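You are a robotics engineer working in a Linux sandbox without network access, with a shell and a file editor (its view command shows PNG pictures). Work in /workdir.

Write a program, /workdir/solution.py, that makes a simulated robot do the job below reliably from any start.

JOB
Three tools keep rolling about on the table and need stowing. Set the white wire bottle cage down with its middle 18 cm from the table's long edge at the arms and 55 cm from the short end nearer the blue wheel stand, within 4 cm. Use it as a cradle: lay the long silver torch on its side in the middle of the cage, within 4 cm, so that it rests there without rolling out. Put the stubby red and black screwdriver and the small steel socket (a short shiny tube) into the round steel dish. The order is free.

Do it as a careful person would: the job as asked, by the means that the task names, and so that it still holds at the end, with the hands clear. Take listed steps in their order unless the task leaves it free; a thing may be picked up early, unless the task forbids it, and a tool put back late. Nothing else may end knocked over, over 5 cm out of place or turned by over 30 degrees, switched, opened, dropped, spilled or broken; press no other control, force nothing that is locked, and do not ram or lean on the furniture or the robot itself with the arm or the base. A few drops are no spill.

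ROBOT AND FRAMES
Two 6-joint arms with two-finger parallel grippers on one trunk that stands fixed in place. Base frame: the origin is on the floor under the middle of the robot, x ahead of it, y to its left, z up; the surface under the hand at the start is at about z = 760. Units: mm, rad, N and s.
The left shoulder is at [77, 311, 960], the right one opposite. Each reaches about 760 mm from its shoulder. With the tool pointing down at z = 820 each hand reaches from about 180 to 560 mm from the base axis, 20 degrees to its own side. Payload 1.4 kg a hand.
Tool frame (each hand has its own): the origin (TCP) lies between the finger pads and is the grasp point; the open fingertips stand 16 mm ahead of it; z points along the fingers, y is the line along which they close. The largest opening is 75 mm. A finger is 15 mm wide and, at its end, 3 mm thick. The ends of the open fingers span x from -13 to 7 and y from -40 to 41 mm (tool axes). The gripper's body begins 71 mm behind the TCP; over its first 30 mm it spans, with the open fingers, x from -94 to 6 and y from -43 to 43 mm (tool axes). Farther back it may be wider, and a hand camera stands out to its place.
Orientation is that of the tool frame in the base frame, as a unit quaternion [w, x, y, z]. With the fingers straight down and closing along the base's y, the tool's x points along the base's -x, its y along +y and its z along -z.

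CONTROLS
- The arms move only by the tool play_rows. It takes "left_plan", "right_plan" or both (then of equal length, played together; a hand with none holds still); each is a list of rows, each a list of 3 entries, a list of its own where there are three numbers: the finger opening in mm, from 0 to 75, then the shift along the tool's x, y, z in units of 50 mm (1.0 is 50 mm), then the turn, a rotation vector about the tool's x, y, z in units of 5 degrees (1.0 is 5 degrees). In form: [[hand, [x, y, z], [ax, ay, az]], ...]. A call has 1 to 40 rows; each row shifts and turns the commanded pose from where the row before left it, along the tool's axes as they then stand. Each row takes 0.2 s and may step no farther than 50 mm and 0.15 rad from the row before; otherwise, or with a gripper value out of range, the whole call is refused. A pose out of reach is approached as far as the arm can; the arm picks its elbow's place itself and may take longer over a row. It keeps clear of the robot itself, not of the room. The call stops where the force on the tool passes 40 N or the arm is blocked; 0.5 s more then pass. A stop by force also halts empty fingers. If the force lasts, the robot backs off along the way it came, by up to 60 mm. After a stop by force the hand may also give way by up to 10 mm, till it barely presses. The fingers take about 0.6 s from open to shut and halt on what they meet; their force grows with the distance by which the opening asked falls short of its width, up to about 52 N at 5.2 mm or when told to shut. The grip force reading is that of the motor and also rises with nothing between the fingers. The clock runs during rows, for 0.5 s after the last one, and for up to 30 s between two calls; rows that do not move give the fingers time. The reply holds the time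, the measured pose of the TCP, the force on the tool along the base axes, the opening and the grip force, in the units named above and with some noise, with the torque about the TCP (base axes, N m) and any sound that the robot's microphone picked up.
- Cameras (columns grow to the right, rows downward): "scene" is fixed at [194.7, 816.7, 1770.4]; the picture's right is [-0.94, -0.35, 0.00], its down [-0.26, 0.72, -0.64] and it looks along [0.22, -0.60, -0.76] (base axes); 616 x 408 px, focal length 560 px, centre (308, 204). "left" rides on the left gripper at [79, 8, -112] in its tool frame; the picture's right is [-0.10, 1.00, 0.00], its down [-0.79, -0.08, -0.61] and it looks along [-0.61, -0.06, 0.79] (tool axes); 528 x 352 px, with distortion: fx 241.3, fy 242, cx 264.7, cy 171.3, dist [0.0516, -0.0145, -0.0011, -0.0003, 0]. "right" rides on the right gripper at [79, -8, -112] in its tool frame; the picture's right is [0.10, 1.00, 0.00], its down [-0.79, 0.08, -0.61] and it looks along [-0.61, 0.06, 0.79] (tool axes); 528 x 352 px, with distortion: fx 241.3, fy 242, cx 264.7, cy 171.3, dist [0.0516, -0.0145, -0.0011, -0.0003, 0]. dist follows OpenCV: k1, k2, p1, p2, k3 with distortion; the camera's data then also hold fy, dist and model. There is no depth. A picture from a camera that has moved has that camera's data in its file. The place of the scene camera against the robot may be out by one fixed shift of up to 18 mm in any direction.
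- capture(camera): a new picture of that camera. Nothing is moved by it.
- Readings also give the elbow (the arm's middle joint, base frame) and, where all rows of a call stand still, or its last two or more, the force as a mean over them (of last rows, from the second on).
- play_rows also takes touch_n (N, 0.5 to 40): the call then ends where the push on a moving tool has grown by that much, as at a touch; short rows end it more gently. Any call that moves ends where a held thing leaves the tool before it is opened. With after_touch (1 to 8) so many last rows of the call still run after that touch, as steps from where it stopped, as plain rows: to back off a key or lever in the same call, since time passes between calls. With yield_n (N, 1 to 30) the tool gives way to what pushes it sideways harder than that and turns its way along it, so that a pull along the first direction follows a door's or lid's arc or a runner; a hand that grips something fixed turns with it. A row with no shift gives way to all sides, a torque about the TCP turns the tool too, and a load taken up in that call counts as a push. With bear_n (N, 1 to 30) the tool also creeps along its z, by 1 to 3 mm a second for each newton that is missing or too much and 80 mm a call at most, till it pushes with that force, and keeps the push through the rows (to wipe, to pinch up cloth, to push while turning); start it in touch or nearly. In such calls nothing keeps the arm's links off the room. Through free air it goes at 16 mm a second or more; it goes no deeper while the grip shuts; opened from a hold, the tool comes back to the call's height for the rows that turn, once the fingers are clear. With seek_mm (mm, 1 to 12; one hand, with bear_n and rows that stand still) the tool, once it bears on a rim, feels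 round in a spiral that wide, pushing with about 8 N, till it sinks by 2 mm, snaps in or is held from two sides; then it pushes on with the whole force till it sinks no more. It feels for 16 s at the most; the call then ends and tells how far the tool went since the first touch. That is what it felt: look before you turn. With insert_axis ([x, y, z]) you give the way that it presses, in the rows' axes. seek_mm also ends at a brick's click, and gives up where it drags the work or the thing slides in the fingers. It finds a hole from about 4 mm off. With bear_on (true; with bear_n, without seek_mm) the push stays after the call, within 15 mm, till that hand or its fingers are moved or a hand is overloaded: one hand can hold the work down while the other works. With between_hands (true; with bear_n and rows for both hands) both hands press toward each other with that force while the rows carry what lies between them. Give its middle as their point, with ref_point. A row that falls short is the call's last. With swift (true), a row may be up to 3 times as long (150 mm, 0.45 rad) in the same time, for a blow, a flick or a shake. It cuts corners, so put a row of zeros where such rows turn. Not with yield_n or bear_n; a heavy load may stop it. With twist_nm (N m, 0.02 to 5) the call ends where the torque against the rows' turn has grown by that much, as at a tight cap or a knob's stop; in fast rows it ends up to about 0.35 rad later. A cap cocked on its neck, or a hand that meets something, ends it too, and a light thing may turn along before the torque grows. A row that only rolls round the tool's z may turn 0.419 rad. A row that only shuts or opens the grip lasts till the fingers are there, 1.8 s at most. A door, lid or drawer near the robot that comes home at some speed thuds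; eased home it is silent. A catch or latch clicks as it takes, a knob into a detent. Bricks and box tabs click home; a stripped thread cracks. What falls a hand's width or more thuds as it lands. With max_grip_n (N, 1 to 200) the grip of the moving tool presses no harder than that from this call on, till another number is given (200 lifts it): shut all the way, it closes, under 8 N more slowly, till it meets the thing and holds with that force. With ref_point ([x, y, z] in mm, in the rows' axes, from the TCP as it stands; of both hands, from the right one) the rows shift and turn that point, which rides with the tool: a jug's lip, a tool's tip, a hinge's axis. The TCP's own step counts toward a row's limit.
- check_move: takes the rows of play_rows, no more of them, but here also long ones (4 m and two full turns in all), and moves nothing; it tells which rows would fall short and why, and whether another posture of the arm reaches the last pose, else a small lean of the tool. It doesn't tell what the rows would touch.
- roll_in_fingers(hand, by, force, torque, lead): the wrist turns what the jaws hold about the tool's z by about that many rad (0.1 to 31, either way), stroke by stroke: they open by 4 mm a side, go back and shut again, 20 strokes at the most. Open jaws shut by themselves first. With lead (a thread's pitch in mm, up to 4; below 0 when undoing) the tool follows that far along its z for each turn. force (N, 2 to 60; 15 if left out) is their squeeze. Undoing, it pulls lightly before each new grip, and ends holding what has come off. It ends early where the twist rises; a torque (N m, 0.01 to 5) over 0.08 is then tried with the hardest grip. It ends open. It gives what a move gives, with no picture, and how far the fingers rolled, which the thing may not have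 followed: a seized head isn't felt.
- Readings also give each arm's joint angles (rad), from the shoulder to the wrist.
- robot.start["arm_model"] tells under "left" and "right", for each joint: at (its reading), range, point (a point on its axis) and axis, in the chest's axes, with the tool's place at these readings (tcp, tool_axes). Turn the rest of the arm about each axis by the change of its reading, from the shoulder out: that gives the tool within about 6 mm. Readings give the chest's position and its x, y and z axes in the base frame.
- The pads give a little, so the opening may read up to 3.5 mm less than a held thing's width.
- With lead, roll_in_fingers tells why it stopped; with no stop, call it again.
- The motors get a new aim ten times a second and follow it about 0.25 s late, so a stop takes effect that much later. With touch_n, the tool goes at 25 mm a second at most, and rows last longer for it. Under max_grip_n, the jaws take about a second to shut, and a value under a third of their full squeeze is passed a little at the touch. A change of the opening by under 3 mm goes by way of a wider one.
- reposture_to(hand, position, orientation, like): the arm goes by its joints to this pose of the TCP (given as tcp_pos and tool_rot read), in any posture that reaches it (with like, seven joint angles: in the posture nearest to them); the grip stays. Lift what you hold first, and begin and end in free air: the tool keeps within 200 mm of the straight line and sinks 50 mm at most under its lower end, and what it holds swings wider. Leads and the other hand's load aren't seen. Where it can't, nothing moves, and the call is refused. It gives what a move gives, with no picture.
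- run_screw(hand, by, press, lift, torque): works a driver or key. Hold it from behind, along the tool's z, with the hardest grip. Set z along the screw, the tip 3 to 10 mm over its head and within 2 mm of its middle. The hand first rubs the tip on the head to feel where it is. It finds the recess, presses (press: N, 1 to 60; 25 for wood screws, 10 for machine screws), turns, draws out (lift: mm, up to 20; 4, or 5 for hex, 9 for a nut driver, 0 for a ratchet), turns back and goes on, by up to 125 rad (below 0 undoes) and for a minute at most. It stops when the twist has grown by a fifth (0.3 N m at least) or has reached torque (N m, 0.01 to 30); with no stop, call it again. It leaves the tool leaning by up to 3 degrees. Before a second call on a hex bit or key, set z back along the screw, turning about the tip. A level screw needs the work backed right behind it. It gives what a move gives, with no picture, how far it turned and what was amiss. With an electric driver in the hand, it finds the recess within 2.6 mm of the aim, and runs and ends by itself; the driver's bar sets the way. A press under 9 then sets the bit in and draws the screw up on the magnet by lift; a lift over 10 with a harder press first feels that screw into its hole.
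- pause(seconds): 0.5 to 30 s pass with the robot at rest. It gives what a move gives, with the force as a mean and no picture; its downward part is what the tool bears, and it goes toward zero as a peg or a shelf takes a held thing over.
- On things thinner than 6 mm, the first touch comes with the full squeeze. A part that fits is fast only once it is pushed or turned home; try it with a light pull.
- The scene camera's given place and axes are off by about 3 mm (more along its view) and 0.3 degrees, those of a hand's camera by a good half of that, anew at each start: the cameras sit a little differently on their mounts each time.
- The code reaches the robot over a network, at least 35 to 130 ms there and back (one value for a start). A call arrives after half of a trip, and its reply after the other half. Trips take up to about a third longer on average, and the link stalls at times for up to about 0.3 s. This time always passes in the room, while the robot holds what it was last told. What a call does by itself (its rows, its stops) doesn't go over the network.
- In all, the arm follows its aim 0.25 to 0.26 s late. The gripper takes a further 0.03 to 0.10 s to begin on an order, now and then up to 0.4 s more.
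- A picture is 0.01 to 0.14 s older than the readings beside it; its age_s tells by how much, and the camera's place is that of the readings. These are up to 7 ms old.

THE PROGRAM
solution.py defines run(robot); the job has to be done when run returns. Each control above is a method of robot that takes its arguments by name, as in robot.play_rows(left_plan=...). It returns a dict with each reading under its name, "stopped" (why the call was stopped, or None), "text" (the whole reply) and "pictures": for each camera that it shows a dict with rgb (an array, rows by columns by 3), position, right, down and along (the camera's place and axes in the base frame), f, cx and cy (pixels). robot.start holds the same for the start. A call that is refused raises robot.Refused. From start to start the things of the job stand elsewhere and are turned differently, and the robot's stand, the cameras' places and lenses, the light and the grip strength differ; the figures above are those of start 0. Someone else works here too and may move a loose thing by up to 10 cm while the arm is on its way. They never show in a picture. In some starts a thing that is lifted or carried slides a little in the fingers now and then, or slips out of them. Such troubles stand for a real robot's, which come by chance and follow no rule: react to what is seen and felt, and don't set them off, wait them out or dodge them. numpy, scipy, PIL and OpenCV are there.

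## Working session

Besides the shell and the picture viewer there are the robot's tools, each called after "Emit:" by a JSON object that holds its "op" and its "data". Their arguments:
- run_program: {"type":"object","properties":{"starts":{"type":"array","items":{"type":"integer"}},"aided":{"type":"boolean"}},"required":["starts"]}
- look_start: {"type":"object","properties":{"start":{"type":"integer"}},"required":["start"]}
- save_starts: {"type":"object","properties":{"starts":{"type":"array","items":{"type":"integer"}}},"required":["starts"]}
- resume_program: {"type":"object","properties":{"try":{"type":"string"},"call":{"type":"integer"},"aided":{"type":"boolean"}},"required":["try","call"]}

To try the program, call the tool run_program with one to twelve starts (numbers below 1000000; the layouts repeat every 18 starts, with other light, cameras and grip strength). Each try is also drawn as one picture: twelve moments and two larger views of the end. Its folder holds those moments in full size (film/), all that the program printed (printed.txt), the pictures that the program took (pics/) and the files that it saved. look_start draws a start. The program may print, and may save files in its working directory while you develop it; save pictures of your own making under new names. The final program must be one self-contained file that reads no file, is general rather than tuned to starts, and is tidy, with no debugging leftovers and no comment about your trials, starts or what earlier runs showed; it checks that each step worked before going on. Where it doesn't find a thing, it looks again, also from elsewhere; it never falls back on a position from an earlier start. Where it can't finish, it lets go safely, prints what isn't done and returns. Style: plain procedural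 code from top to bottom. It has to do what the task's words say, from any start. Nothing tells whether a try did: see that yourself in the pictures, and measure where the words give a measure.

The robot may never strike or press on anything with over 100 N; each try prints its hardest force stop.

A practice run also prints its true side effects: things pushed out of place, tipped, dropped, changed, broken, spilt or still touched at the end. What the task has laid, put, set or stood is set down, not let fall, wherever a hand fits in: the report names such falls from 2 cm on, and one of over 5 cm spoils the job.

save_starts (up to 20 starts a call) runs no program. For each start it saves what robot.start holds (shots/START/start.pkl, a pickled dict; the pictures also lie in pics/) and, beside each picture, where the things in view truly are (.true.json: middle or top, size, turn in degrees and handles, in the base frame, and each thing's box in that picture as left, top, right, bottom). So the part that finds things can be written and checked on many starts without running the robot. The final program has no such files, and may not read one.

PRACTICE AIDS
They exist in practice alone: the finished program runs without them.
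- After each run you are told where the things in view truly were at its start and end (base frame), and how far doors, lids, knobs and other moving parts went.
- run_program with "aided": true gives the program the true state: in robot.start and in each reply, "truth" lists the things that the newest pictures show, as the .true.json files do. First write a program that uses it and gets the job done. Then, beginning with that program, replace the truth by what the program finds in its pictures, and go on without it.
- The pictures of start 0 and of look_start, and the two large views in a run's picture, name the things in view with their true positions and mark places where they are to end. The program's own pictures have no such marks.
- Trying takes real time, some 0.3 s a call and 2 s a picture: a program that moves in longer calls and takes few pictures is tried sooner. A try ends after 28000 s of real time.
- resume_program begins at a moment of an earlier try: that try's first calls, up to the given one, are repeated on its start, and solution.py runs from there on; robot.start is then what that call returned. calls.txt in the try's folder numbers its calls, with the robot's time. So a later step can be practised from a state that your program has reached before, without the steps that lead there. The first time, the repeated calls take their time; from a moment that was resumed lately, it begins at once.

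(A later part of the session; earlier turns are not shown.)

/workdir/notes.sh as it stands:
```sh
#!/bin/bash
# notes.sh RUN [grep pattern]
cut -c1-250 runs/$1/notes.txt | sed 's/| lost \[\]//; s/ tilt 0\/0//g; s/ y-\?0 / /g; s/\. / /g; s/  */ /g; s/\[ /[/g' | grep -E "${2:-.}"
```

Emit:
{"op": "run_program", "data": {"starts": [200,201,202,203,204,205]}}

```text
start 200: the program ran to its end; ended at 288 s after 152 calls; force stops 0; side effects: none; picture: runs/025_start200/film.png
truly, at the start (base frame, mm): bottle cage middle [466.0, 554.0, 794.0], turned -118.0 degrees; table front strip top [365.0, 340.0, 760.0], turned -90.0 degrees; torch middle [286.0, 286.0, 782.0], turned 79.0 degrees; stubby screwdriver middle [265.0, 125.0, 776.0], turned -105.0 degrees; parts dish top [426.0, 118.0, 774.0], turned 174.0 degrees; 13 mm socket middle [271.0, -96.0, 774.0], turned 122.0 degrees; steel parts dish middle [426.0, 118.0, 781.0], turned 174.0 degrees; worn brake pad middle [576.0, 7.0, 765.0], turned -100.0 degrees; left pedal spindle middle [592.0, 75.0, 772.0], turned to -0.0 degrees (shut 0.0, open 360.0); left pedal middle [580.0, 130.0, 772.0], turned -78.0 degrees; 16-tooth sprocket middle [580.0, -110.0, 761.0], turned -90.0 degrees; new brake pad middle [635.0, 6.0, 765.0], turned -91.0 degrees
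truly, at the end (base frame, mm): bottle cage middle [421.0, 347.0, 794.0], turned 132.0 degrees; table front strip top [365.0, 340.0, 760.0], turned -90.0 degrees; torch middle [407.0, 364.0, 787.0], turned 132.0 degrees; stubby screwdriver middle [437.0, 111.0, 790.0], turned -99.0 degrees; parts dish top [426.0, 118.0, 774.0], turned 174.0 degrees; 13 mm socket middle [396.0, 117.0, 788.0], turned -148.0 degrees; derailleur cage middle [522.0, -460.0, 806.0], slid to -0.0 (shut 0.0, open 12.0); derailleur clamp band middle [536.0, -399.0, 790.0], turned to 0.0 degrees (shut 0.0, open 100.0); front derailleur middle [536.0, -426.0, 782.0], turned -90.0 degrees; saddle middle [529.0, -620.0, 793.0], turned -167.0 degrees; gear tray middle [541.0, -390.0, 777.0], turned 170.0 degrees; jockey wheel middle [524.0, -326.0, 767.0], turned -70.0 degrees; bell lever middle [576.0, 468.0, 777.0], turned to -0.0 degrees (shut 0.0, open 20.0); bicycle bell middle [624.0, 485.0, 782.0], turned -70.0 degrees; jockey wheel middle [594.0, -332.0, 767.0], turned -90.0 degrees; tyre lever middle [610.0, 385.0, 764.0], turned 8.0 degrees
truly, parts that move: left pedal spindle turns from 0 (shut) to 360 (open) degrees: -0 at the start, -0 to -0 on the way, -0 at the end; derailleur cage slides from 0 (shut) to 12 (open) mm: -0 at the start, -0 to -0 on the way, -0 at the end; derailleur clamp band turns from 0 (shut) to 100 (open) degrees: 0 at the start, 0 to 0 on the way, 0 at the end; derailleur cable arm turns from 0 (shut) to 25 (open) degrees: -0 at the start, -0 to -0 on the way, -0 at the end; bell lever turns from 0 (shut) to 20 (open) degrees: -0 at the start, -0 to -0 on the way, -0 at the end; lamp key slides from 0 (shut) to 2 (open) mm: -0 at the start, -0 to -0 on the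 way, -0 at the end; right pedal spindle turns from 0 (shut) to 360 (open) degrees: -0 at the start, -0 to -0 on the way, -0 at the end

start 201: the program ran to its end; ended at 382 s after 219 calls; force stops 0; side effects: none; picture: runs/025_start201/film.png
truly, at the start (base frame, mm): bottle cage middle [696.0, 94.0, 794.0], turned 40.0 degrees; table front strip top [534.0, 18.0, 760.0], turned -135.0 degrees; torch middle [424.0, 33.0, 782.0], turned 62.0 degrees; stubby screwdriver middle [317.0, -71.0, 776.0], turned -42.0 degrees; parts dish top [453.0, -158.0, 774.0], turned 27.0 degrees; 13 mm socket middle [271.0, -337.0, 774.0], turned -178.0 degrees; steel parts dish middle [453.0, -158.0, 781.0], turned 27.0 degrees; worn brake pad middle [448.0, -367.0, 765.0], turned -145.0 degrees; left pedal middle [537.0, -283.0, 772.0], turned -123.0 degrees; left pedal spindle middle [507.0, -330.0, 772.0], turned to -0.0 degrees (shut 0.0, open 360.0); new brake pad middle [489.0, -409.0, 765.0], turned -136.0 degrees; 16-tooth sprocket middle [368.0, -452.0, 761.0], turned -135.0 degrees; right pedal spindle middle [578.0, -387.0, 772.0], turned to -0.0 degrees (shut 0.0, open 360.0); tyre lever middle [679.0, -167.0, 764.0], turned -51.0 degrees; right pedal middle [622.0, -353.0, 772.0], turned -143.0 degrees
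truly, at the end (base frame, mm): bottle cage middle [582.0, -17.0, 794.0], turned 83.0 degrees; table front strip top [534.0, 18.0, 760.0], turned -135.0 degrees; torch middle [584.0, 6.0, 787.0], turned 82.0 degrees; stubby screwdriver middle [471.0, -158.0, 790.0], turned -59.0 degrees; parts dish top [453.0, -158.0, 774.0], turned 27.0 degrees; 13 mm socket middle [427.0, -175.0, 788.0], turned 163.0 degrees; 16-tooth sprocket middle [368.0, -452.0, 761.0], turned -135.0 degrees; jockey wheel middle [176.0, -565.0, 767.0], turned -115.0 degrees; jockey wheel middle [221.0, -620.0, 767.0], turned -135.0 degrees; derailleur clamp band middle [133.0, -626.0, 790.0], turned to 0.0 degrees (shut 0.0, open 100.0); 18-tooth sprocket middle [442.0, -513.0, 761.0], turned -115.0 degrees; worn brake pad middle [448.0, -367.0, 765.0], turned -145.0 degrees; gear tray middle [142.0, -623.0, 777.0], turned 125.0 degrees; new brake pad middle [489.0, -409.0, 765.0], turned -136.0 degrees; front derailleur middle [113.0, -645.0, 782.0], turned -135.0 degrees; derailleur cage middle [79.0, -659.0, 806.0], slid to -0.0 (shut 0.0, open 12.0)
truly, parts that move: left pedal spindle turns from 0 (shut) to 360 (open) degrees: -0 at the start, -0 to -0 on the way, -0 at the end; right pedal spindle turns from 0 (shut) to 360 (open) degrees: -0 at the start, -0 to -0 on the way, -0 at the end; derailleur clamp band turns from 0 (shut) to 100 (open) degrees: 0 at the start, 0 to 0 on the way, 0 at the end; derailleur cage slides from 0 (shut) to 12 (open) mm: -0 at the start, -0 to -0 on the way, -0 at the end; bell lever turns from 0 (shut) to 20 (open) degrees: -0 at the start, -0 to -0 on the way, -0 at the end; lamp key slides from 0 (shut) to 2 (open) mm: -0 at the start, -0 to -0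 on the way, -0 at the end

start 202: the program ran to its end; ended at 422 s after 247 calls; force stops 0; side effects: none; picture: runs/025_start202/film.png
truly, at the start (base frame, mm): bottle cage middle [612.0, 167.0, 794.0], turned -59.0 degrees; table front strip top [534.0, 18.0, 760.0], turned -135.0 degrees; torch middle [472.0, 68.0, 782.0], turned 39.0 degrees; stubby screwdriver middle [306.0, -206.0, 776.0], turned -50.0 degrees; parts dish top [443.0, -150.0, 774.0], turned 138.0 degrees; 13 mm socket middle [383.0, -278.0, 774.0], turned 147.0 degrees; steel parts dish middle [443.0, -150.0, 781.0], turned 138.0 degrees; worn brake pad middle [448.0, -367.0, 765.0], turned -145.0 degrees; left pedal spindle middle [507.0, -330.0, 772.0], turned to -0.0 degrees (shut 0.0, open 360.0); left pedal middle [537.0, -283.0, 772.0], turned -123.0 degrees; 16-tooth sprocket middle [368.0, -452.0, 761.0], turned -135.0 degrees; new brake pad middle [489.0, -409.0, 765.0], turned -136.0 degrees; right pedal spindle middle [578.0, -387.0, 772.0], turned to -0.0 degrees (shut 0.0, open 360.0); worn brake pad middle [533.0, -456.0, 765.0], turned -127.0 degrees; right pedal middle [622.0, -353.0, 772.0], turned -143.0 degrees; 18-tooth sprocket middle [442.0, -513.0, 761.0], turned -115.0 degrees
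truly, at the end (base frame, mm): bottle cage middle [584.0, -13.0, 794.0], turned -156.0 degrees; table front strip top [534.0, 18.0, 760.0], turned -135.0 degrees; torch middle [560.0, -21.0, 784.0], turned -153.0 degrees; stubby screwdriver middle [458.0, -145.0, 790.0], turned -59.0 degrees; parts dish top [443.0, -150.0, 774.0], turned 138.0 degrees; 13 mm socket middle [417.0, -168.0, 788.0], turned 149.0 degrees; 16-tooth sprocket middle [368.0, -452.0, 761.0], turned -135.0 degrees; jockey wheel middle [176.0, -565.0, 767.0], turned -115.0 degrees; 18-tooth sprocket middle [442.0, -513.0, 761.0], turned -115.0 degrees; worn brake pad middle [448.0, -367.0, 765.0], turned -145.0 degrees; jockey wheel middle [221.0, -620.0, 767.0], turned -135.0 degrees; new brake pad middle [489.0, -409.0, 765.0], turned -136.0 degrees; derailleur clamp band middle [133.0, -626.0, 790.0], turned to 0.0 degrees (shut 0.0, open 100.0); gear tray middle [142.0, -623.0, 777.0], turned 125.0 degrees; worn brake pad middle [533.0, -456.0, 765.0], turned -127.0 degrees; left pedal spindle middle [507.0, -330.0, 772.0], turned to -0.0 degrees (shut 0.0, open 360.0)
truly, parts that move: left pedal spindle turns from 0 (shut) to 360 (open) degrees: -0 at the start, -0 to -0 on the way, -0 at the end; right pedal spindle turns from 0 (shut) to 360 (open) degrees: -0 at the start, -0 to -0 on the way, -0 at the end; bell lever turns from 0 (shut) to 20 (open) degrees: -0 at the start, -0 to -0 on the way, -0 at the end; lamp key slides from 0 (shut) to 2 (open) mm: -0 at the start, -0 to -0 on the way, -0 at the end; derailleur cage slides from 0 (shut) to 12 (open) mm: -0 at the start, -0 to -0 on the way, -0 at the end; derailleur clamp band turns from 0 (shut) to 100 (open) degrees: 0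 at the start, 0 to 0 on the way, 0 at the end
Trouble: stopped on the way: stopped in row 8 (left hand): the held thing left the tool; the commanded pose is now the measured one.
Trouble: the torch slipped out.

start 203: the program ran to its end; ended at 326 s after 197 calls; force stops 0; side effects: none; picture: runs/025_start203/film.png
truly, at the start (base frame, mm): bottle cage middle [615.0, 172.0, 794.0], turned -126.0 degrees; table front strip top [498.0, 53.0, 760.0], turned -135.0 degrees; torch middle [421.0, 84.0, 782.0], turned 55.0 degrees; stubby screwdriver middle [266.0, -55.0, 776.0], turned 103.0 degrees; parts dish top [409.0, -139.0, 774.0], turned -40.0 degrees; 13 mm socket middle [192.0, -102.0, 774.0], turned -104.0 degrees; steel parts dish middle [409.0, -139.0, 781.0], turned -40.0 degrees; left pedal middle [502.0, -247.0, 772.0], turned -123.0 degrees; worn brake pad middle [412.0, -331.0, 765.0], turned -145.0 degrees; left pedal spindle middle [472.0, -294.0, 772.0], turned to -0.0 degrees (shut 0.0, open 360.0); new brake pad middle [453.0, -374.0, 765.0], turned -136.0 degrees; 16-tooth sprocket middle [332.0, -417.0, 761.0], turned -135.0 degrees; right pedal spindle middle [542.0, -352.0, 772.0], turned to -0.0 degrees (shut 0.0, open 360.0); right pedal middle [587.0, -318.0, 772.0], turned -143.0 degrees; tyre lever middle [643.0, -131.0, 764.0], turned -51.0 degrees; worn brake pad middle [498.0, -421.0, 765.0], turned -127.0 degrees
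truly, at the end (base frame, mm): bottle cage middle [542.0, 22.0, 794.0], turned 95.0 degrees; table front strip top [498.0, 53.0, 760.0], turned -135.0 degrees; torch middle [540.0, 46.0, 786.0], turned 94.0 degrees; stubby screwdriver middle [423.0, -129.0, 790.0], turned 98.0 degrees; parts dish top [409.0, -139.0, 774.0], turned -40.0 degrees; 13 mm socket middle [383.0, -121.0, 788.0], turned -134.0 degrees; 16-tooth sprocket middle [332.0, -417.0, 761.0], turned -135.0 degrees; 18-tooth sprocket middle [407.0, -477.0, 761.0], turned -115.0 degrees; jockey wheel middle [185.0, -584.0, 767.0], turned -135.0 degrees; worn brake pad middle [412.0, -331.0, 765.0], turned -145.0 degrees; new brake pad middle [453.0, -374.0, 765.0], turned -136.0 degrees; derailleur clamp band middle [97.0, -591.0, 790.0], turned to 0.0 degrees (shut 0.0, open 100.0); gear tray middle [107.0, -587.0, 777.0], turned 125.0 degrees; worn brake pad middle [498.0, -421.0, 765.0], turned -127.0 degrees; 21-tooth sprocket middle [481.0, -537.0, 761.0], turned -95.0 degrees; left pedal spindle middle [472.0, -294.0, 772.0], turned to -0.0 degrees (shut 0.0, open 360.0)
truly, parts that move: left pedal spindle turns from 0 (shut) to 360 (open) degrees: -0 at the start, -0 to -0 on the way, -0 at the end; right pedal spindle turns from 0 (shut) to 360 (open) degrees: -0 at the start, -0 to -0 on the way, -0 at the end; derailleur clamp band turns from 0 (shut) to 100 (open) degrees: 0 at the start, 0 to 0 on the way, 0 at the end; derailleur cage slides from 0 (shut) to 12 (open) mm: -0 at the start, -0 to -0 on the way, -0 at the end; derailleur cable arm turns from 0 (shut) to 25 (open) degrees: -0 at the start, -0 to -0 on the way, -0 at the end; kickstand foot slides from 0 (shut) to 40 (open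) mm: 0 at the start, 0 to 0 on the way, 0 at the end; bell lever turns from 0 (shut) to 20 (open) degrees: -0 at the start, -0 to -0 on the way, -0 at the end; lamp key slides from 0 (shut) to 2 (open) mm: -0 at the start, -0 to -0 on the way, -0 at the end
Trouble: stopped on the way: stopped in row 7 (right hand): the held thing left the tool; the commanded pose is now the measured one.

start 204: the program ran to its end; ended at 271 s after 170 calls; force stops 0; side effects: none; picture: runs/025_start204/film.png
truly, at the start (base frame, mm): bottle cage middle [415.0, 433.0, 794.0], turned 84.0 degrees; table front strip top [315.0, 340.0, 760.0], turned -90.0 degrees; torch middle [213.0, 343.0, 782.0], turned 95.0 degrees; stubby screwdriver middle [226.0, 149.0, 776.0], turned -97.0 degrees; parts dish top [397.0, 131.0, 774.0], turned 89.0 degrees; 13 mm socket middle [299.0, -91.0, 774.0], turned 130.0 degrees; jockey wheel middle [474.0, -326.0, 767.0], turned -70.0 degrees; derailleur clamp band middle [486.0, -399.0, 790.0], turned to 0.0 degrees (shut 0.0, open 100.0); gear tray middle [491.0, -390.0, 777.0], turned 170.0 degrees; front derailleur middle [486.0, -426.0, 782.0], turned -90.0 degrees; jockey wheel middle [544.0, -332.0, 767.0], turned -90.0 degrees; derailleur cage middle [472.0, -460.0, 806.0], slid to -0.0 (shut 0.0, open 12.0); 16-tooth sprocket middle [530.0, -110.0, 761.0], turned -90.0 degrees; 18-tooth sprocket middle [625.0, -100.0, 761.0], turned -70.0 degrees; saddle middle [479.0, -620.0, 793.0], turned -167.0 degrees; bell lever middle [526.0, 468.0, 777.0], turned to -0.0 degrees (shut 0.0, open 20.0)
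truly, at the end (base frame, mm): bottle cage middle [373.0, 343.0, 794.0], turned 83.0 degrees; table front strip top [315.0, 340.0, 760.0], turned -90.0 degrees; torch middle [374.0, 363.0, 787.0], turned 81.0 degrees; stubby screwdriver middle [409.0, 124.0, 790.0], turned -99.0 degrees; parts dish top [397.0, 131.0, 774.0], turned 89.0 degrees; 13 mm socket middle [365.0, 131.0, 788.0], turned -108.0 degrees; derailleur cage middle [472.0, -460.0, 806.0], slid to -0.0 (shut 0.0, open 12.0); derailleur clamp band middle [486.0, -399.0, 790.0], turned to 0.0 degrees (shut 0.0, open 100.0); front derailleur middle [486.0, -426.0, 782.0], turned -90.0 degrees; gear tray middle [491.0, -390.0, 777.0], turned 170.0 degrees; saddle middle [479.0, -620.0, 793.0], turned -167.0 degrees; jockey wheel middle [474.0, -326.0, 767.0], turned -70.0 degrees; bell lever middle [526.0, 468.0, 777.0], turned to -0.0 degrees (shut 0.0, open 20.0); bicycle bell middle [574.0, 485.0, 782.0], turned -70.0 degrees; jockey wheel middle [544.0, -332.0, 767.0], turned -90.0 degrees; tyre lever middle [560.0, 385.0, 764.0], turned 8.0 degrees
truly, parts that move: derailleur clamp band turns from 0 (shut) to 100 (open) degrees: 0 at the start, 0 to 0 on the way, 0 at the end; derailleur cage slides from 0 (shut) to 12 (open) mm: -0 at the start, -0 to -0 on the way, -0 at the end; bell lever turns from 0 (shut) to 20 (open) degrees: -0 at the start, -0 to -0 on the way, -0 at the end; lamp key slides from 0 (shut) to 2 (open) mm: -0 at the start, -0 to -0 on the way, -0 at the end; left pedal spindle turns from 0 (shut) to 360 (open) degrees: -0 at the start, -0 to -0 on the way, -0 at the end; right pedal spindle turns from 0 (shut) to 360 (open) degrees: -0 at the start, -0 to -0 on the way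, -0 at the end

start 205: the program ran to its end; ended at 310 s after 187 calls; force stops 0; side effects: none; picture: runs/025_start205/film.png
truly, at the start (base frame, mm): bottle cage middle [703.0, 262.0, 794.0], turned 103.0 degrees; table front strip top [498.0, 53.0, 760.0], turned -135.0 degrees; torch middle [435.0, 115.0, 782.0], turned 57.0 degrees; stubby screwdriver middle [246.0, -92.0, 776.0], turned -120.0 degrees; parts dish top [407.0, -124.0, 774.0], turned -135.0 degrees; 13 mm socket middle [234.0, -216.0, 774.0], turned -85.0 degrees; steel parts dish middle [407.0, -124.0, 781.0], turned -135.0 degrees; left pedal middle [502.0, -247.0, 772.0], turned -123.0 degrees; worn brake pad middle [412.0, -331.0, 765.0], turned -145.0 degrees; left pedal spindle middle [472.0, -294.0, 772.0], turned to -0.0 degrees (shut 0.0, open 360.0); new brake pad middle [453.0, -374.0, 765.0], turned -136.0 degrees; 16-tooth sprocket middle [332.0, -417.0, 761.0], turned -135.0 degrees; tyre lever middle [643.0, -131.0, 764.0], turned -51.0 degrees; right pedal spindle middle [542.0, -352.0, 772.0], turned to -0.0 degrees (shut 0.0, open 360.0)
truly, at the end (base frame, mm): bottle cage middle [546.0, 17.0, 794.0], turned 86.0 degrees; torch middle [546.0, 40.0, 787.0], turned 84.0 degrees; stubby screwdriver middle [383.0, -121.0, 790.0], turned -119.0 degrees; parts dish top [407.0, -124.0, 774.0], turned -135.0 degrees; 13 mm socket middle [429.0, -142.0, 788.0], turned -55.0 degrees; 16-tooth sprocket middle [332.0, -417.0, 761.0], turned -135.0 degrees; 18-tooth sprocket middle [407.0, -477.0, 761.0], turned -115.0 degrees; worn brake pad middle [412.0, -331.0, 765.0], turned -145.0 degrees; new brake pad middle [453.0, -374.0, 765.0],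 turned -136.0 degrees; jockey wheel middle [141.0, -530.0, 767.0], turned -115.0 degrees; jockey wheel middle [185.0, -584.0, 767.0], turned -135.0 degrees; worn brake pad middle [498.0, -421.0, 765.0], turned -127.0 degrees; 21-tooth sprocket middle [481.0, -537.0, 761.0], turned -95.0 degrees; left pedal spindle middle [472.0, -294.0, 772.0], turned to -0.0 degrees (shut 0.0, open 360.0); gear tray middle [107.0, -587.0, 777.0], turned 125.0 degrees; new brake pad middle [538.0, -464.0, 765.0], turned -118.0 degrees
truly, parts that move: left pedal spindle turns from 0 (shut) to 360 (open) degrees: -0 at the start, -0 to -0 on the way, -0 at the end; right pedal spindle turns from 0 (shut) to 360 (open) degrees: -0 at the start, -0 to -0 on the way, -0 at the end; bell lever turns from 0 (shut) to 20 (open) degrees: -0 at the start, -0 to -0 on the way, -0 at the end; lamp key slides from 0 (shut) to 2 (open) mm: -0 at the start, -0 to -0 on the way, -0 at the end
```

```bash
cd /workdir; for r in 202 203; do ./notes.sh 025_start$r 'PICK|MISHAP|MOVED|STOP|grip torch|PLACE|close_in' | cut -c1-170 | tail -32; echo; done
```

```text
65 t=103 PICK socket right at [7 -1 1.] lean (10, 0) cost 0.1 open 48.0 
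78 t=122 close_in short 1.0 [0.9 -0.3 0.2] F [0.5, 1.0, -1.8]
86 t=125 PLACE [418 -168 797.] lean (10, -1) open 48.0 
92 t=129 PLACE [417 -168 798.] lean (10, -3) open 48.0 
100 t=137 close_in short 1.4 [-0.3 -0.1 1.4] F [-2.9, -2.4, 4.4]
108 t=143 PICK cage left at [-72 0 33.] lean (30, 4) cost 0.7 open 35.0 
129 t=172 close_in short 1.7 [1.2 -1.2 0.3] F [-1.8, 0.6, -0.4]
137 t=175 PLACE [560 53 793.] lean (30, 3) open 35.0 
139 t=175 STOP stopped in row 8 (left hand): the held thing left the tool; the commanded pose is now the measured one
140 t=180 MISHAP stopped on the way: stopped in row 8 (left hand): the held thing left the tool; the commanded pose is now the measured one
147 t=186 see left 1s | cage 0.61 MOVED 82 [598 131 760.] 
148 t=186 PICK cage right at [60 -37 58.] lean (37, -23) cost 2.8 open 35.0 
165 t=215 close_in short 1.5 [-0.2 0.6 1.3] F [-10.0, -7.0, 0.7]
173 t=218 PLACE [510 -20 819.] lean (29, 0) open 35.0 
179 t=226 PLACE [509 -21 819.] lean (30, 4) open 35.0 
189 t=236 close_in short 0.7 [-0.5 -0.3 0.4] F [-7.6, -4.8, -0.6]
197 t=242 PICK cage right at [60 37 58.] lean (21, -5) cost 0.9 open 35.0 
210 t=267 close_in short 1.5 [0.1 1.3 -0.7] F [-5.1, -3.3, 0.4]
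218 t=271 PLACE [544 -73 818.] lean (23, -9) open 35.0 
224 t=274 PLACE [543 -72 819.] lean (24, -11) open 35.0 
234 t=284 close_in short 0.4 [0.2 0.2 0.4] F [-0.4, 0.0, 1.7]
242 t=291 PICK torch left at [66 2 8.] lean (12, -12) cost 0.6 open 74.0 
259 t=322 close_in short 1.4 [-0.6 -0 -1.3] F [-6.7, 3.1, 0.9]
263 t=324 STOP stopped in row 4 (left hand): the held thing left the tool; the commanded pose is now the measured one
264 t=327 MISHAP the torch slipped out
272 t=333 PICK torch left at [66 2 8.] lean (12, -12) cost 0.6 open 74.0 
284 t=351 close_in short 1.2 [0.3 -1.1 -0.4] F [-4.0, 1.4, -0.9]
290 t=356 grip torch tcp moved [-1 1 1.] rot [-0 -0 -1.] gap 42.4
292 t=356 PLACE [502 -49 797.] lean (17, 17) open 63.0 
297 t=374 grip torch tcp moved [1 -1 -2.] rot [0 2 1.] gap 42.3
299 t=374 PLACE [501 -49 794.] lean (17, 17) open 63.0 
313 t=388 close_in short 4.1 [3 -2.3 1.5] F [3.0, -2.6, 0.1]

25 t=46 see left 7s | dish 0.72 | torc 0.65 MOVED 308 [421 85 780.] | cage 0.49 | lost ['screwdriver', 'socket']
34 t=73 PICK screwdriver right at [-26 0 5.] lean (0, 0) cost 0.0 open 64.0 
46 t=92 close_in short 0.8 [-0.6 -0.1 -0.5] F [2.8, 3.6, -2.7]
54 t=96 PLACE [399 -161 795.] lean (1, 0) open 53.0 
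56 t=96 STOP stopped in row 7 (right hand): the held thing left the tool; the commanded pose is now the measured one
57 t=100 MISHAP stopped on the way: stopped in row 7 (right hand): the held thing left the tool; the commanded pose is now the measured one
64 t=106 see right 2s | dish 0.67 | scre 0.77 MOVED 86 [277 -57 774.] | cage 0.51 | sock 0.51 
65 t=106 PICK socket right at [7 -0 -1.] lean (10, 0) cost 1.1 open 48.0 
78 t=123 close_in short 0.8 [-0.7 0 -0.3] F [1.5, 0.0, -0.8]
86 t=126 PLACE [386 -120 795.] lean (10, -1) open 48.0 
92 t=130 PLACE [384 -120 795.] lean (10, -1) open 48.0 
99 t=137 close_in short 1.3 [0.2 0.2 1.3] F [2.4, 0.5, 3.2]
107 t=143 PICK cage left at [60 -37 58.] lean (30, 5) cost 1.3 open 35.0 
120 t=168 close_in short 1.6 [0.3 0.6 1.4] F [-2.3, 1.2, 1.0]
128 t=172 PLACE [575 85 817.] lean (31, 9) open 35.0 
135 t=182 PLACE [576 85 815.] lean (35, 11) open 35.0 
147 t=194 close_in short 2.9 [-0.8 0.5 2.8] F [-0.1, -0.2, 1.0]
155 t=200 PICK torch left at [75 0 2.] lean (0, 0) cost 0.3 open 74.0 
168 t=221 close_in short 0.6 [0.3 -0.4 -0.3] F [7.4, -1.9, -1.7]
174 t=225 grip torch tcp moved [0 -1 0.] rot [0 -0 -1.] gap 43.1
176 t=225 PLACE [534 120 791.] lean (1, 0) open 74.0 
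180 t=230 grip torch tcp moved [-1 0 1.] rot [0 -4 0.] gap 43.1
182 t=230 PLACE [534 118 792.] lean (5, 0) open 74.0 
198 t=244 close_in short 1.5 [-0.4 -1.1 -1 ] F [11.6, -3.1, -3.1]
210 t=261 PICK screwdriver right at [-27 0 5.] lean (10, 0) cost 0.0 open 64.0 
222 t=276 close_in short 0.8 [-0.1 -0.3 -0.7] F [3.6, 3.2, -1.0]
230 t=280 PLACE [424 -160 794.] lean (10, 0) open 53.0 
236 t=284 PLACE [425 -160 794.] lean (11, 0) open 53.0 
247 t=294 close_in short 1.6 [1.2 0.3 1.1] F [-2.2, -0.4, 3.3]
```

View /workdir/runs/025_start202/film.png

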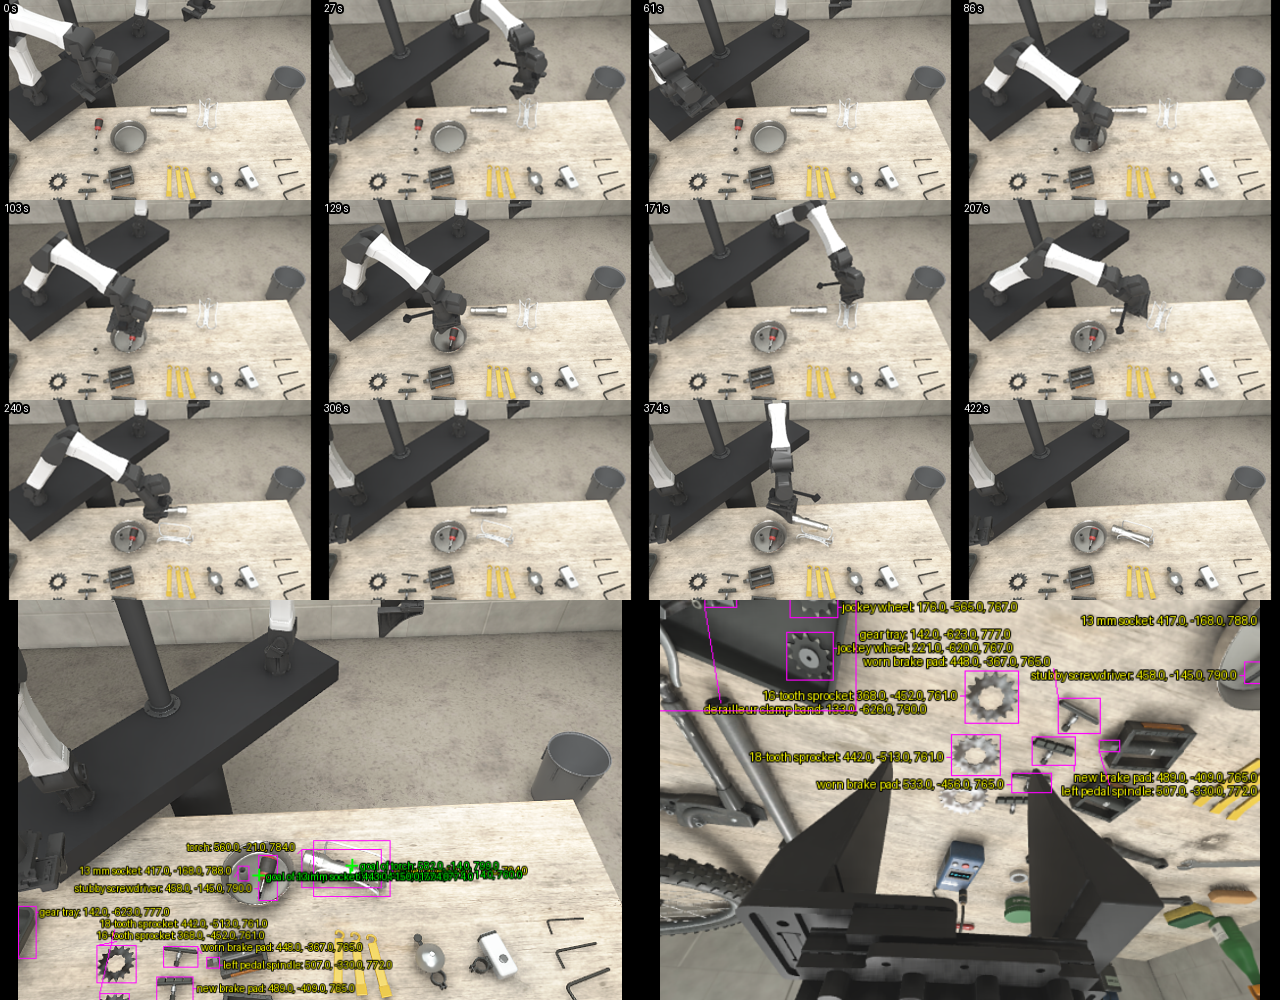

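```bash
cd /workdir && ls runs/025_start202 | head -20; ls runs/025_start202/film | head -20; df -h /workdir | tail -1; du -sh runs
```

```text
calls.txt
film
film.png
log.pkl
notes.txt
pics
printed.txt
solution.py
00_0s.png
01_27s.png
02_61s.png
03_86s.png
04_103s.png
05_129s.png
06_171s.png
07_207s.png
08_240s.png
09_306s.png
10_374s.png
11_422s.png
/dev/vda        252G  7.0G   75G   9% /
3.2G	runs
```

Emit:
{"op": "run_program", "data": {"starts": [206,207,208,209,210,211]}}

```text
start 206: the program ran to its end; ended at 341 s after 193 calls; force stops 0; side effects: none; picture: runs/026_start206/film.png
truly, at the start (base frame, mm): bottle cage middle [706.0, 206.0, 794.0], turned 57.0 degrees; table front strip top [499.0, 53.0, 760.0], turned -135.0 degrees; torch middle [489.0, 154.0, 782.0], turned 46.0 degrees; stubby screwdriver middle [238.0, -86.0, 776.0], turned 52.0 degrees; parts dish top [407.0, -124.0, 774.0], turned -135.0 degrees; 13 mm socket middle [208.0, -174.0, 774.0], turned 42.0 degrees; steel parts dish middle [407.0, -124.0, 781.0], turned -135.0 degrees; left pedal middle [502.0, -247.0, 772.0], turned -123.0 degrees; worn brake pad middle [412.0, -331.0, 765.0], turned -145.0 degrees; left pedal spindle middle [472.0, -294.0, 772.0], turned to -0.0 degrees (shut 0.0, open 360.0); new brake pad middle [453.0, -374.0, 765.0], turned -136.0 degrees; 16-tooth sprocket middle [332.0, -417.0, 761.0], turned -135.0 degrees; tyre lever middle [643.0, -132.0, 764.0], turned -51.0 degrees
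truly, at the end (base frame, mm): bottle cage middle [544.0, 11.0, 794.0], turned 61.0 degrees; table front strip top [499.0, 53.0, 760.0], turned -135.0 degrees; torch middle [554.0, 36.0, 785.0], turned 59.0 degrees; stubby screwdriver middle [421.0, -130.0, 790.0], turned 39.0 degrees; parts dish top [407.0, -124.0, 774.0], turned -135.0 degrees; 13 mm socket middle [398.0, -96.0, 788.0], turned 132.0 degrees; 16-tooth sprocket middle [332.0, -417.0, 761.0], turned -135.0 degrees; 18-tooth sprocket middle [407.0, -477.0, 761.0], turned -115.0 degrees; jockey wheel middle [140.0, -530.0, 767.0], turned -115.0 degrees; jockey wheel middle [185.0, -584.0, 767.0], turned -135.0 degrees; worn brake pad middle [412.0, -331.0, 765.0], turned -145.0 degrees; new brake pad middle [453.0, -374.0, 765.0], turned -136.0 degrees; worn brake pad middle [498.0, -421.0, 765.0], turned -127.0 degrees; gear tray middle [107.0, -587.0, 777.0], turned 125.0 degrees; 21-tooth sprocket middle [481.0, -537.0, 761.0], turned -95.0 degrees; left pedal spindle middle [472.0, -294.0, 772.0], turned to -0.0 degrees (shut 0.0, open 360.0)
truly, parts that move: left pedal spindle turns from 0 (shut) to 360 (open) degrees: -0 at the start, -0 to -0 on the way, -0 at the end; right pedal spindle turns from 0 (shut) to 360 (open) degrees: -0 at the start, -0 to -0 on the way, -0 at the end; bell lever turns from 0 (shut) to 20 (open) degrees: -0 at the start, -0 to -0 on the way, -0 at the end; lamp key slides from 0 (shut) to 2 (open) mm: -0 at the start, -0 to -0 on the way, -0 at the end

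start 207: the program ran to its end; ended at 296 s after 162 calls; force stops 0; side effects: none; picture: runs/026_start207/film.png
truly, at the start (base frame, mm): bottle cage middle [656.0, 126.0, 794.0], turned -149.0 degrees; table front strip top [499.0, -18.0, 760.0], turned -135.0 degrees; torch middle [424.0, 27.0, 782.0], turned 60.0 degrees; stubby screwdriver middle [274.0, -118.0, 776.0], turned 15.0 degrees; parts dish top [407.0, -194.0, 774.0], turned -135.0 degrees; 13 mm socket middle [310.0, -257.0, 774.0], turned 96.0 degrees; steel parts dish middle [407.0, -194.0, 781.0], turned -135.0 degrees; left pedal middle [502.0, -318.0, 772.0], turned -123.0 degrees; worn brake pad middle [412.0, -402.0, 765.0], turned -145.0 degrees; left pedal spindle middle [472.0, -365.0, 772.0], turned to -0.0 degrees (shut 0.0, open 360.0); new brake pad middle [453.0, -445.0, 765.0], turned -136.0 degrees; 16-tooth sprocket middle [332.0, -488.0, 761.0], turned -135.0 degrees; tyre lever middle [643.0, -202.0, 764.0], turned -51.0 degrees; right pedal spindle middle [542.0, -422.0, 772.0], turned to -0.0 degrees (shut 0.0, open 360.0); right pedal middle [587.0, -389.0, 772.0], turned -143.0 degrees; tyre lever middle [674.0, -180.0, 764.0], turned -44.0 degrees
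truly, at the end (base frame, mm): bottle cage middle [542.0, -56.0, 794.0], turned 119.0 degrees; table front strip top [499.0, -18.0, 760.0], turned -135.0 degrees; torch middle [529.0, -34.0, 786.0], turned 119.0 degrees; stubby screwdriver middle [407.0, -180.0, 790.0], turned 21.0 degrees; parts dish top [407.0, -194.0, 774.0], turned -135.0 degrees; 13 mm socket middle [432.0, -210.0, 788.0], turned 19.0 degrees; 16-tooth sprocket middle [332.0, -488.0, 761.0], turned -135.0 degrees; worn brake pad middle [412.0, -402.0, 765.0], turned -145.0 degrees; new brake pad middle [453.0, -445.0, 765.0], turned -136.0 degrees; 18-tooth sprocket middle [407.0, -548.0, 761.0], turned -115.0 degrees; jockey wheel middle [141.0, -601.0, 767.0], turned -115.0 degrees; left pedal spindle middle [472.0, -365.0, 772.0], turned to -0.0 degrees (shut 0.0, open 360.0); worn brake pad middle [498.0, -492.0, 765.0], turned -127.0 degrees; jockey wheel middle [185.0, -655.0, 767.0], turned -135.0 degrees; left pedal middle [502.0, -318.0, 772.0], turned -123.0 degrees; derailleur clamp band middle [97.0, -661.0, 790.0], turned to 0.0 degrees (shut 0.0, open 100.0)
truly, parts that move: left pedal spindle turns from 0 (shut) to 360 (open) degrees: -0 at the start, -0 to -0 on the way, -0 at the end; right pedal spindle turns from 0 (shut) to 360 (open) degrees: -0 at the start, -0 to -0 on the way, -0 at the end; bell lever turns from 0 (shut) to 20 (open) degrees: -0 at the start, -0 to -0 on the way, -0 at the end; derailleur clamp band turns from 0 (shut) to 100 (open) degrees: 0 at the start, 0 to 0 on the way, 0 at the end; lamp key slides from 0 (shut) to 2 (open) mm: -0 at the start, -0 to -0 on the way, -0 at the end

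start 208: the program ran to its end; ended at 353 s after 180 calls; force stops 0; side effects: none; picture: runs/026_start208/film.png
truly, at the start (base frame, mm): bottle cage middle [644.0, 88.0, 794.0], turned 84.0 degrees; table front strip top [569.0, -18.0, 760.0], turned -135.0 degrees; torch middle [453.0, -1.0, 782.0], turned -133.0 degrees; stubby screwdriver middle [354.0, -111.0, 776.0], turned -82.0 degrees; parts dish top [477.0, -194.0, 774.0], turned -135.0 degrees; 13 mm socket middle [374.0, -276.0, 774.0], turned -149.0 degrees; steel parts dish middle [477.0, -194.0, 781.0], turned -135.0 degrees; worn brake pad middle [483.0, -402.0, 765.0], turned -145.0 degrees; left pedal spindle middle [542.0, -365.0, 772.0], turned to -0.0 degrees (shut 0.0, open 360.0); left pedal middle [573.0, -318.0, 772.0], turned -123.0 degrees; 16-tooth sprocket middle [403.0, -488.0, 761.0], turned -135.0 degrees; new brake pad middle [524.0, -445.0, 765.0], turned -136.0 degrees; worn brake pad middle [569.0, -492.0, 765.0], turned -127.0 degrees; 18-tooth sprocket middle [477.0, -548.0, 761.0], turned -115.0 degrees; right pedal middle [658.0, -389.0, 772.0], turned -143.0 degrees
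truly, at the end (base frame, mm): bottle cage middle [619.0, -49.0, 794.0], turned 144.0 degrees; table front strip top [569.0, -18.0, 760.0], turned -135.0 degrees; torch middle [600.0, -35.0, 787.0], turned 144.0 degrees; stubby screwdriver middle [465.0, -201.0, 790.0], turned -78.0 degrees; parts dish top [477.0, -194.0, 774.0], turned -135.0 degrees; 13 mm socket middle [505.0, -193.0, 788.0], turned 154.0 degrees; 16-tooth sprocket middle [403.0, -488.0, 761.0], turned -135.0 degrees; jockey wheel middle [211.0, -601.0, 767.0], turned -115.0 degrees; worn brake pad middle [483.0, -402.0, 765.0], turned -145.0 degrees; jockey wheel middle [256.0, -655.0, 767.0], turned -135.0 degrees; 18-tooth sprocket middle [477.0, -548.0, 761.0], turned -115.0 degrees; derailleur clamp band middle [168.0, -661.0, 790.0], turned to 0.0 degrees (shut 0.0, open 100.0); new brake pad middle [524.0, -445.0, 765.0], turned -136.0 degrees; gear tray middle [178.0, -658.0, 777.0], turned 125.0 degrees; left pedal spindle middle [542.0, -365.0, 772.0], turned to -0.0 degrees (shut 0.0, open 360.0); front derailleur middle [149.0, -681.0, 782.0], turned -135.0 degrees
truly, parts that move: left pedal spindle turns from 0 (shut) to 360 (open) degrees: -0 at the start, -0 to -0 on the way, -0 at the end; bell lever turns from 0 (shut) to 20 (open) degrees: -0 at the start, -0 to -0 on the way, -0 at the end; right pedal spindle turns from 0 (shut) to 360 (open) degrees: -0 at the start, -0 to -0 on the way, -0 at the end; derailleur clamp band turns from 0 (shut) to 100 (open) degrees: 0 at the start, 0 to 0 on the way, 0 at the end; derailleur cage slides from 0 (shut) to 12 (open) mm: -0 at the start, -0 to -0 on the way, -0 at the end; lamp key slides from 0 (shut) to 2 (open) mm: -0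 at the start, -0 to -0 on the way, -0 at the end

start 209: the program ran to its end; ended at 297 s after 157 calls; force stops 0; side effects: none; picture: runs/026_start209/film.png
truly, at the start (base frame, mm): bottle cage middle [612.0, 214.0, 794.0], turned -81.0 degrees; table front strip top [498.0, 53.0, 760.0], turned -135.0 degrees; torch middle [424.0, 71.0, 782.0], turned -135.0 degrees; stubby screwdriver middle [263.0, -69.0, 776.0], turned -48.0 degrees; parts dish top [407.0, -124.0, 774.0], turned -135.0 degrees; 13 mm socket middle [319.0, -59.0, 774.0], turned -156.0 degrees; steel parts dish middle [407.0, -124.0, 781.0], turned -135.0 degrees; left pedal middle [502.0, -247.0, 772.0], turned -123.0 degrees; worn brake pad middle [412.0, -331.0, 765.0], turned -145.0 degrees; left pedal spindle middle [472.0, -294.0, 772.0], turned to -0.0 degrees (shut 0.0, open 360.0); new brake pad middle [453.0, -374.0, 765.0], turned -136.0 degrees; 16-tooth sprocket middle [332.0, -417.0, 761.0], turned -135.0 degrees; right pedal spindle middle [542.0, -352.0, 772.0], turned to -0.0 degrees (shut 0.0, open 360.0); tyre lever middle [643.0, -131.0, 764.0], turned -51.0 degrees; right pedal middle [587.0, -318.0, 772.0], turned -143.0 degrees; worn brake pad middle [498.0, -421.0, 765.0], turned -127.0 degrees
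truly, at the end (base frame, mm): bottle cage middle [547.0, 21.0, 794.0], turned -97.0 degrees; table front strip top [498.0, 53.0, 760.0], turned -135.0 degrees; torch middle [544.0, -4.0, 786.0], turned -98.0 degrees; stubby screwdriver middle [401.0, -136.0, 790.0], turned -38.0 degrees; parts dish top [407.0, -124.0, 774.0], turned -135.0 degrees; 13 mm socket middle [431.0, -108.0, 788.0], turned 101.0 degrees; 16-tooth sprocket middle [332.0, -417.0, 761.0], turned -135.0 degrees; 18-tooth sprocket middle [407.0, -477.0, 761.0], turned -115.0 degrees; jockey wheel middle [185.0, -584.0, 767.0], turned -135.0 degrees; worn brake pad middle [412.0, -331.0, 765.0], turned -145.0 degrees; new brake pad middle [453.0, -374.0, 765.0], turned -136.0 degrees; derailleur clamp band middle [97.0, -591.0, 790.0], turned to 0.0 degrees (shut 0.0, open 100.0); gear tray middle [107.0, -587.0, 777.0], turned 125.0 degrees; worn brake pad middle [498.0, -421.0, 765.0], turned -127.0 degrees; 21-tooth sprocket middle [481.0, -537.0, 761.0], turned -95.0 degrees; left pedal spindle middle [472.0, -294.0, 772.0], turned to -0.0 degrees (shut 0.0, open 360.0)
truly, parts that move: left pedal spindle turns from 0 (shut) to 360 (open) degrees: -0 at the start, -0 to -0 on the way, -0 at the end; right pedal spindle turns from 0 (shut) to 360 (open) degrees: -0 at the start, -0 to -0 on the way, -0 at the end; derailleur cage slides from 0 (shut) to 12 (open) mm: -0 at the start, -0 to -0 on the way, -0 at the end; derailleur clamp band turns from 0 (shut) to 100 (open) degrees: 0 at the start, 0 to 0 on the way, 0 at the end; bell lever turns from 0 (shut) to 20 (open) degrees: -0 at the start, -0 to -0 on the way, -0 at the end; derailleur cable arm turns from 0 (shut) to 25 (open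) degrees: -0 at the start, -0 to -0 on the way, -0 at the end

start 210: the program ran to its end; ended at 310 s after 163 calls; force stops 0; side effects: none; picture: runs/026_start210/film.png
truly, at the start (base frame, mm): bottle cage middle [417.0, 572.0, 794.0], turned -88.0 degrees; table front strip top [365.0, 340.0, 760.0], turned -90.0 degrees; torch middle [281.0, 290.0, 782.0], turned -100.0 degrees; stubby screwdriver middle [287.0, 126.0, 776.0], turned 92.0 degrees; parts dish top [439.0, 122.0, 774.0], turned -176.0 degrees; 13 mm socket middle [379.0, -126.0, 774.0], turned 172.0 degrees; steel parts dish middle [439.0, 122.0, 781.0], turned -176.0 degrees; worn brake pad middle [576.0, 7.0, 765.0], turned -100.0 degrees; left pedal spindle middle [592.0, 75.0, 772.0], turned to -0.0 degrees (shut 0.0, open 360.0); left pedal middle [580.0, 130.0, 772.0], turned -78.0 degrees; 16-tooth sprocket middle [580.0, -110.0, 761.0], turned -90.0 degrees; new brake pad middle [635.0, 6.0, 765.0], turned -91.0 degrees
truly, at the end (base frame, mm): bottle cage middle [417.0, 347.0, 794.0], turned -84.0 degrees; table front strip top [365.0, 340.0, 760.0], turned -90.0 degrees; torch middle [420.0, 323.0, 786.0], turned -84.0 degrees; stubby screwdriver middle [451.0, 131.0, 790.0], turned 100.0 degrees; parts dish top [439.0, 122.0, 774.0], turned -176.0 degrees; 13 mm socket middle [409.0, 122.0, 788.0], turned 173.0 degrees; derailleur cage middle [522.0, -460.0, 806.0], slid to -0.0 (shut 0.0, open 12.0); derailleur clamp band middle [536.0, -399.0, 790.0], turned to 0.0 degrees (shut 0.0, open 100.0); front derailleur middle [536.0, -426.0, 782.0], turned -90.0 degrees; saddle middle [529.0, -620.0, 793.0], turned -167.0 degrees; gear tray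 middle [541.0, -390.0, 777.0], turned 170.0 degrees; jockey wheel middle [524.0, -326.0, 767.0], turned -70.0 degrees; bell lever middle [576.0, 468.0, 777.0], turned to -0.0 degrees (shut 0.0, open 20.0); jockey wheel middle [594.0, -332.0, 767.0], turned -90.0 degrees; bicycle bell middle [624.0, 485.0, 782.0], turned -70.0 degrees; tyre lever middle [610.0, 385.0, 764.0], turned 8.0 degrees
truly, parts that move: left pedal spindle turns from 0 (shut) to 360 (open) degrees: -0 at the start, -0 to -0 on the way, -0 at the end; derailleur clamp band turns from 0 (shut) to 100 (open) degrees: 0 at the start, 0 to 0 on the way, 0 at the end; derailleur cable arm turns from 0 (shut) to 25 (open) degrees: -0 at the start, -0 to -0 on the way, -0 at the end; bell lever turns from 0 (shut) to 20 (open) degrees: -0 at the start, -0 to -0 on the way, -0 at the end; lamp key slides from 0 (shut) to 2 (open) mm: -0 at the start, -0 to -0 on the way, -0 at the end; derailleur cage slides from 0 (shut) to 12 (open) mm: -0 at the start, -0 to -0 on the way, -0 at the end; right pedal spindle turns from 0 (shut) to 360 (open) degrees: -0 at the start, -0 to -0 on the way, -0 at the end

start 211: the program ran to its end; ended at 325 s after 179 calls; force stops 0; side effects: none; picture: runs/026_start211/film.png
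truly, at the start (base frame, mm): bottle cage middle [596.0, 27.0, 794.0], turned -138.0 degrees; table front strip top [534.0, 18.0, 760.0], turned -135.0 degrees; torch middle [449.0, 64.0, 782.0], turned -125.0 degrees; stubby screwdriver middle [335.0, -82.0, 776.0], turned -128.0 degrees; parts dish top [414.0, -168.0, 774.0], turned -137.0 degrees; 13 mm socket middle [243.0, -151.0, 774.0], turned 20.0 degrees; steel parts dish middle [414.0, -168.0, 781.0], turned -137.0 degrees; worn brake pad middle [448.0, -367.0, 765.0], turned -145.0 degrees; left pedal spindle middle [507.0, -330.0, 772.0], turned to -0.0 degrees (shut 0.0, open 360.0); left pedal middle [537.0, -283.0, 772.0], turned -123.0 degrees; new brake pad middle [488.0, -410.0, 765.0], turned -136.0 degrees; 16-tooth sprocket middle [368.0, -453.0, 761.0], turned -135.0 degrees; right pedal spindle middle [578.0, -387.0, 772.0], turned to -0.0 degrees (shut 0.0, open 360.0); worn brake pad middle [533.0, -457.0, 765.0], turned -127.0 degrees; 18-tooth sprocket middle [442.0, -513.0, 761.0], turned -115.0 degrees; right pedal middle [622.0, -354.0, 772.0], turned -143.0 degrees
truly, at the end (base frame, mm): bottle cage middle [586.0, -17.0, 794.0], turned -157.0 degrees; table front strip top [534.0, 18.0, 760.0], turned -135.0 degrees; torch middle [562.0, -28.0, 786.0], turned -157.0 degrees; stubby screwdriver middle [399.0, -165.0, 790.0], turned -139.0 degrees; parts dish top [414.0, -168.0, 774.0], turned -137.0 degrees; 13 mm socket middle [423.0, -196.0, 788.0], turned 54.0 degrees; 16-tooth sprocket middle [368.0, -453.0, 761.0], turned -135.0 degrees; jockey wheel middle [176.0, -566.0, 767.0], turned -115.0 degrees; 18-tooth sprocket middle [442.0, -513.0, 761.0], turned -115.0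 degrees; worn brake pad middle [448.0, -367.0, 765.0], turned -145.0 degrees; jockey wheel middle [221.0, -620.0, 767.0], turned -135.0 degrees; new brake pad middle [488.0, -410.0, 765.0], turned -136.0 degrees; derailleur clamp band middle [132.0, -626.0, 790.0], turned to 0.0 degrees (shut 0.0, open 100.0); gear tray middle [142.0, -623.0, 777.0], turned 125.0 degrees; worn brake pad middle [533.0, -457.0, 765.0], turned -127.0 degrees; left pedal spindle middle [507.0, -330.0, 772.0], turned to -0.0 degrees (shut 0.0, open 360.0)
truly, parts that move: left pedal spindle turns from 0 (shut) to 360 (open) degrees: -0 at the start, -0 to -0 on the way, -0 at the end; right pedal spindle turns from 0 (shut) to 360 (open) degrees: -0 at the start, -0 to -0 on the way, -0 at the end; derailleur clamp band turns from 0 (shut) to 100 (open) degrees: 0 at the start, 0 to 0 on the way, 0 at the end; bell lever turns from 0 (shut) to 20 (open) degrees: -0 at the start, -0 to -0 on the way, -0 at the end; lamp key slides from 0 (shut) to 2 (open) mm: -0 at the start, -0 to -0 on the way, -0 at the end
```

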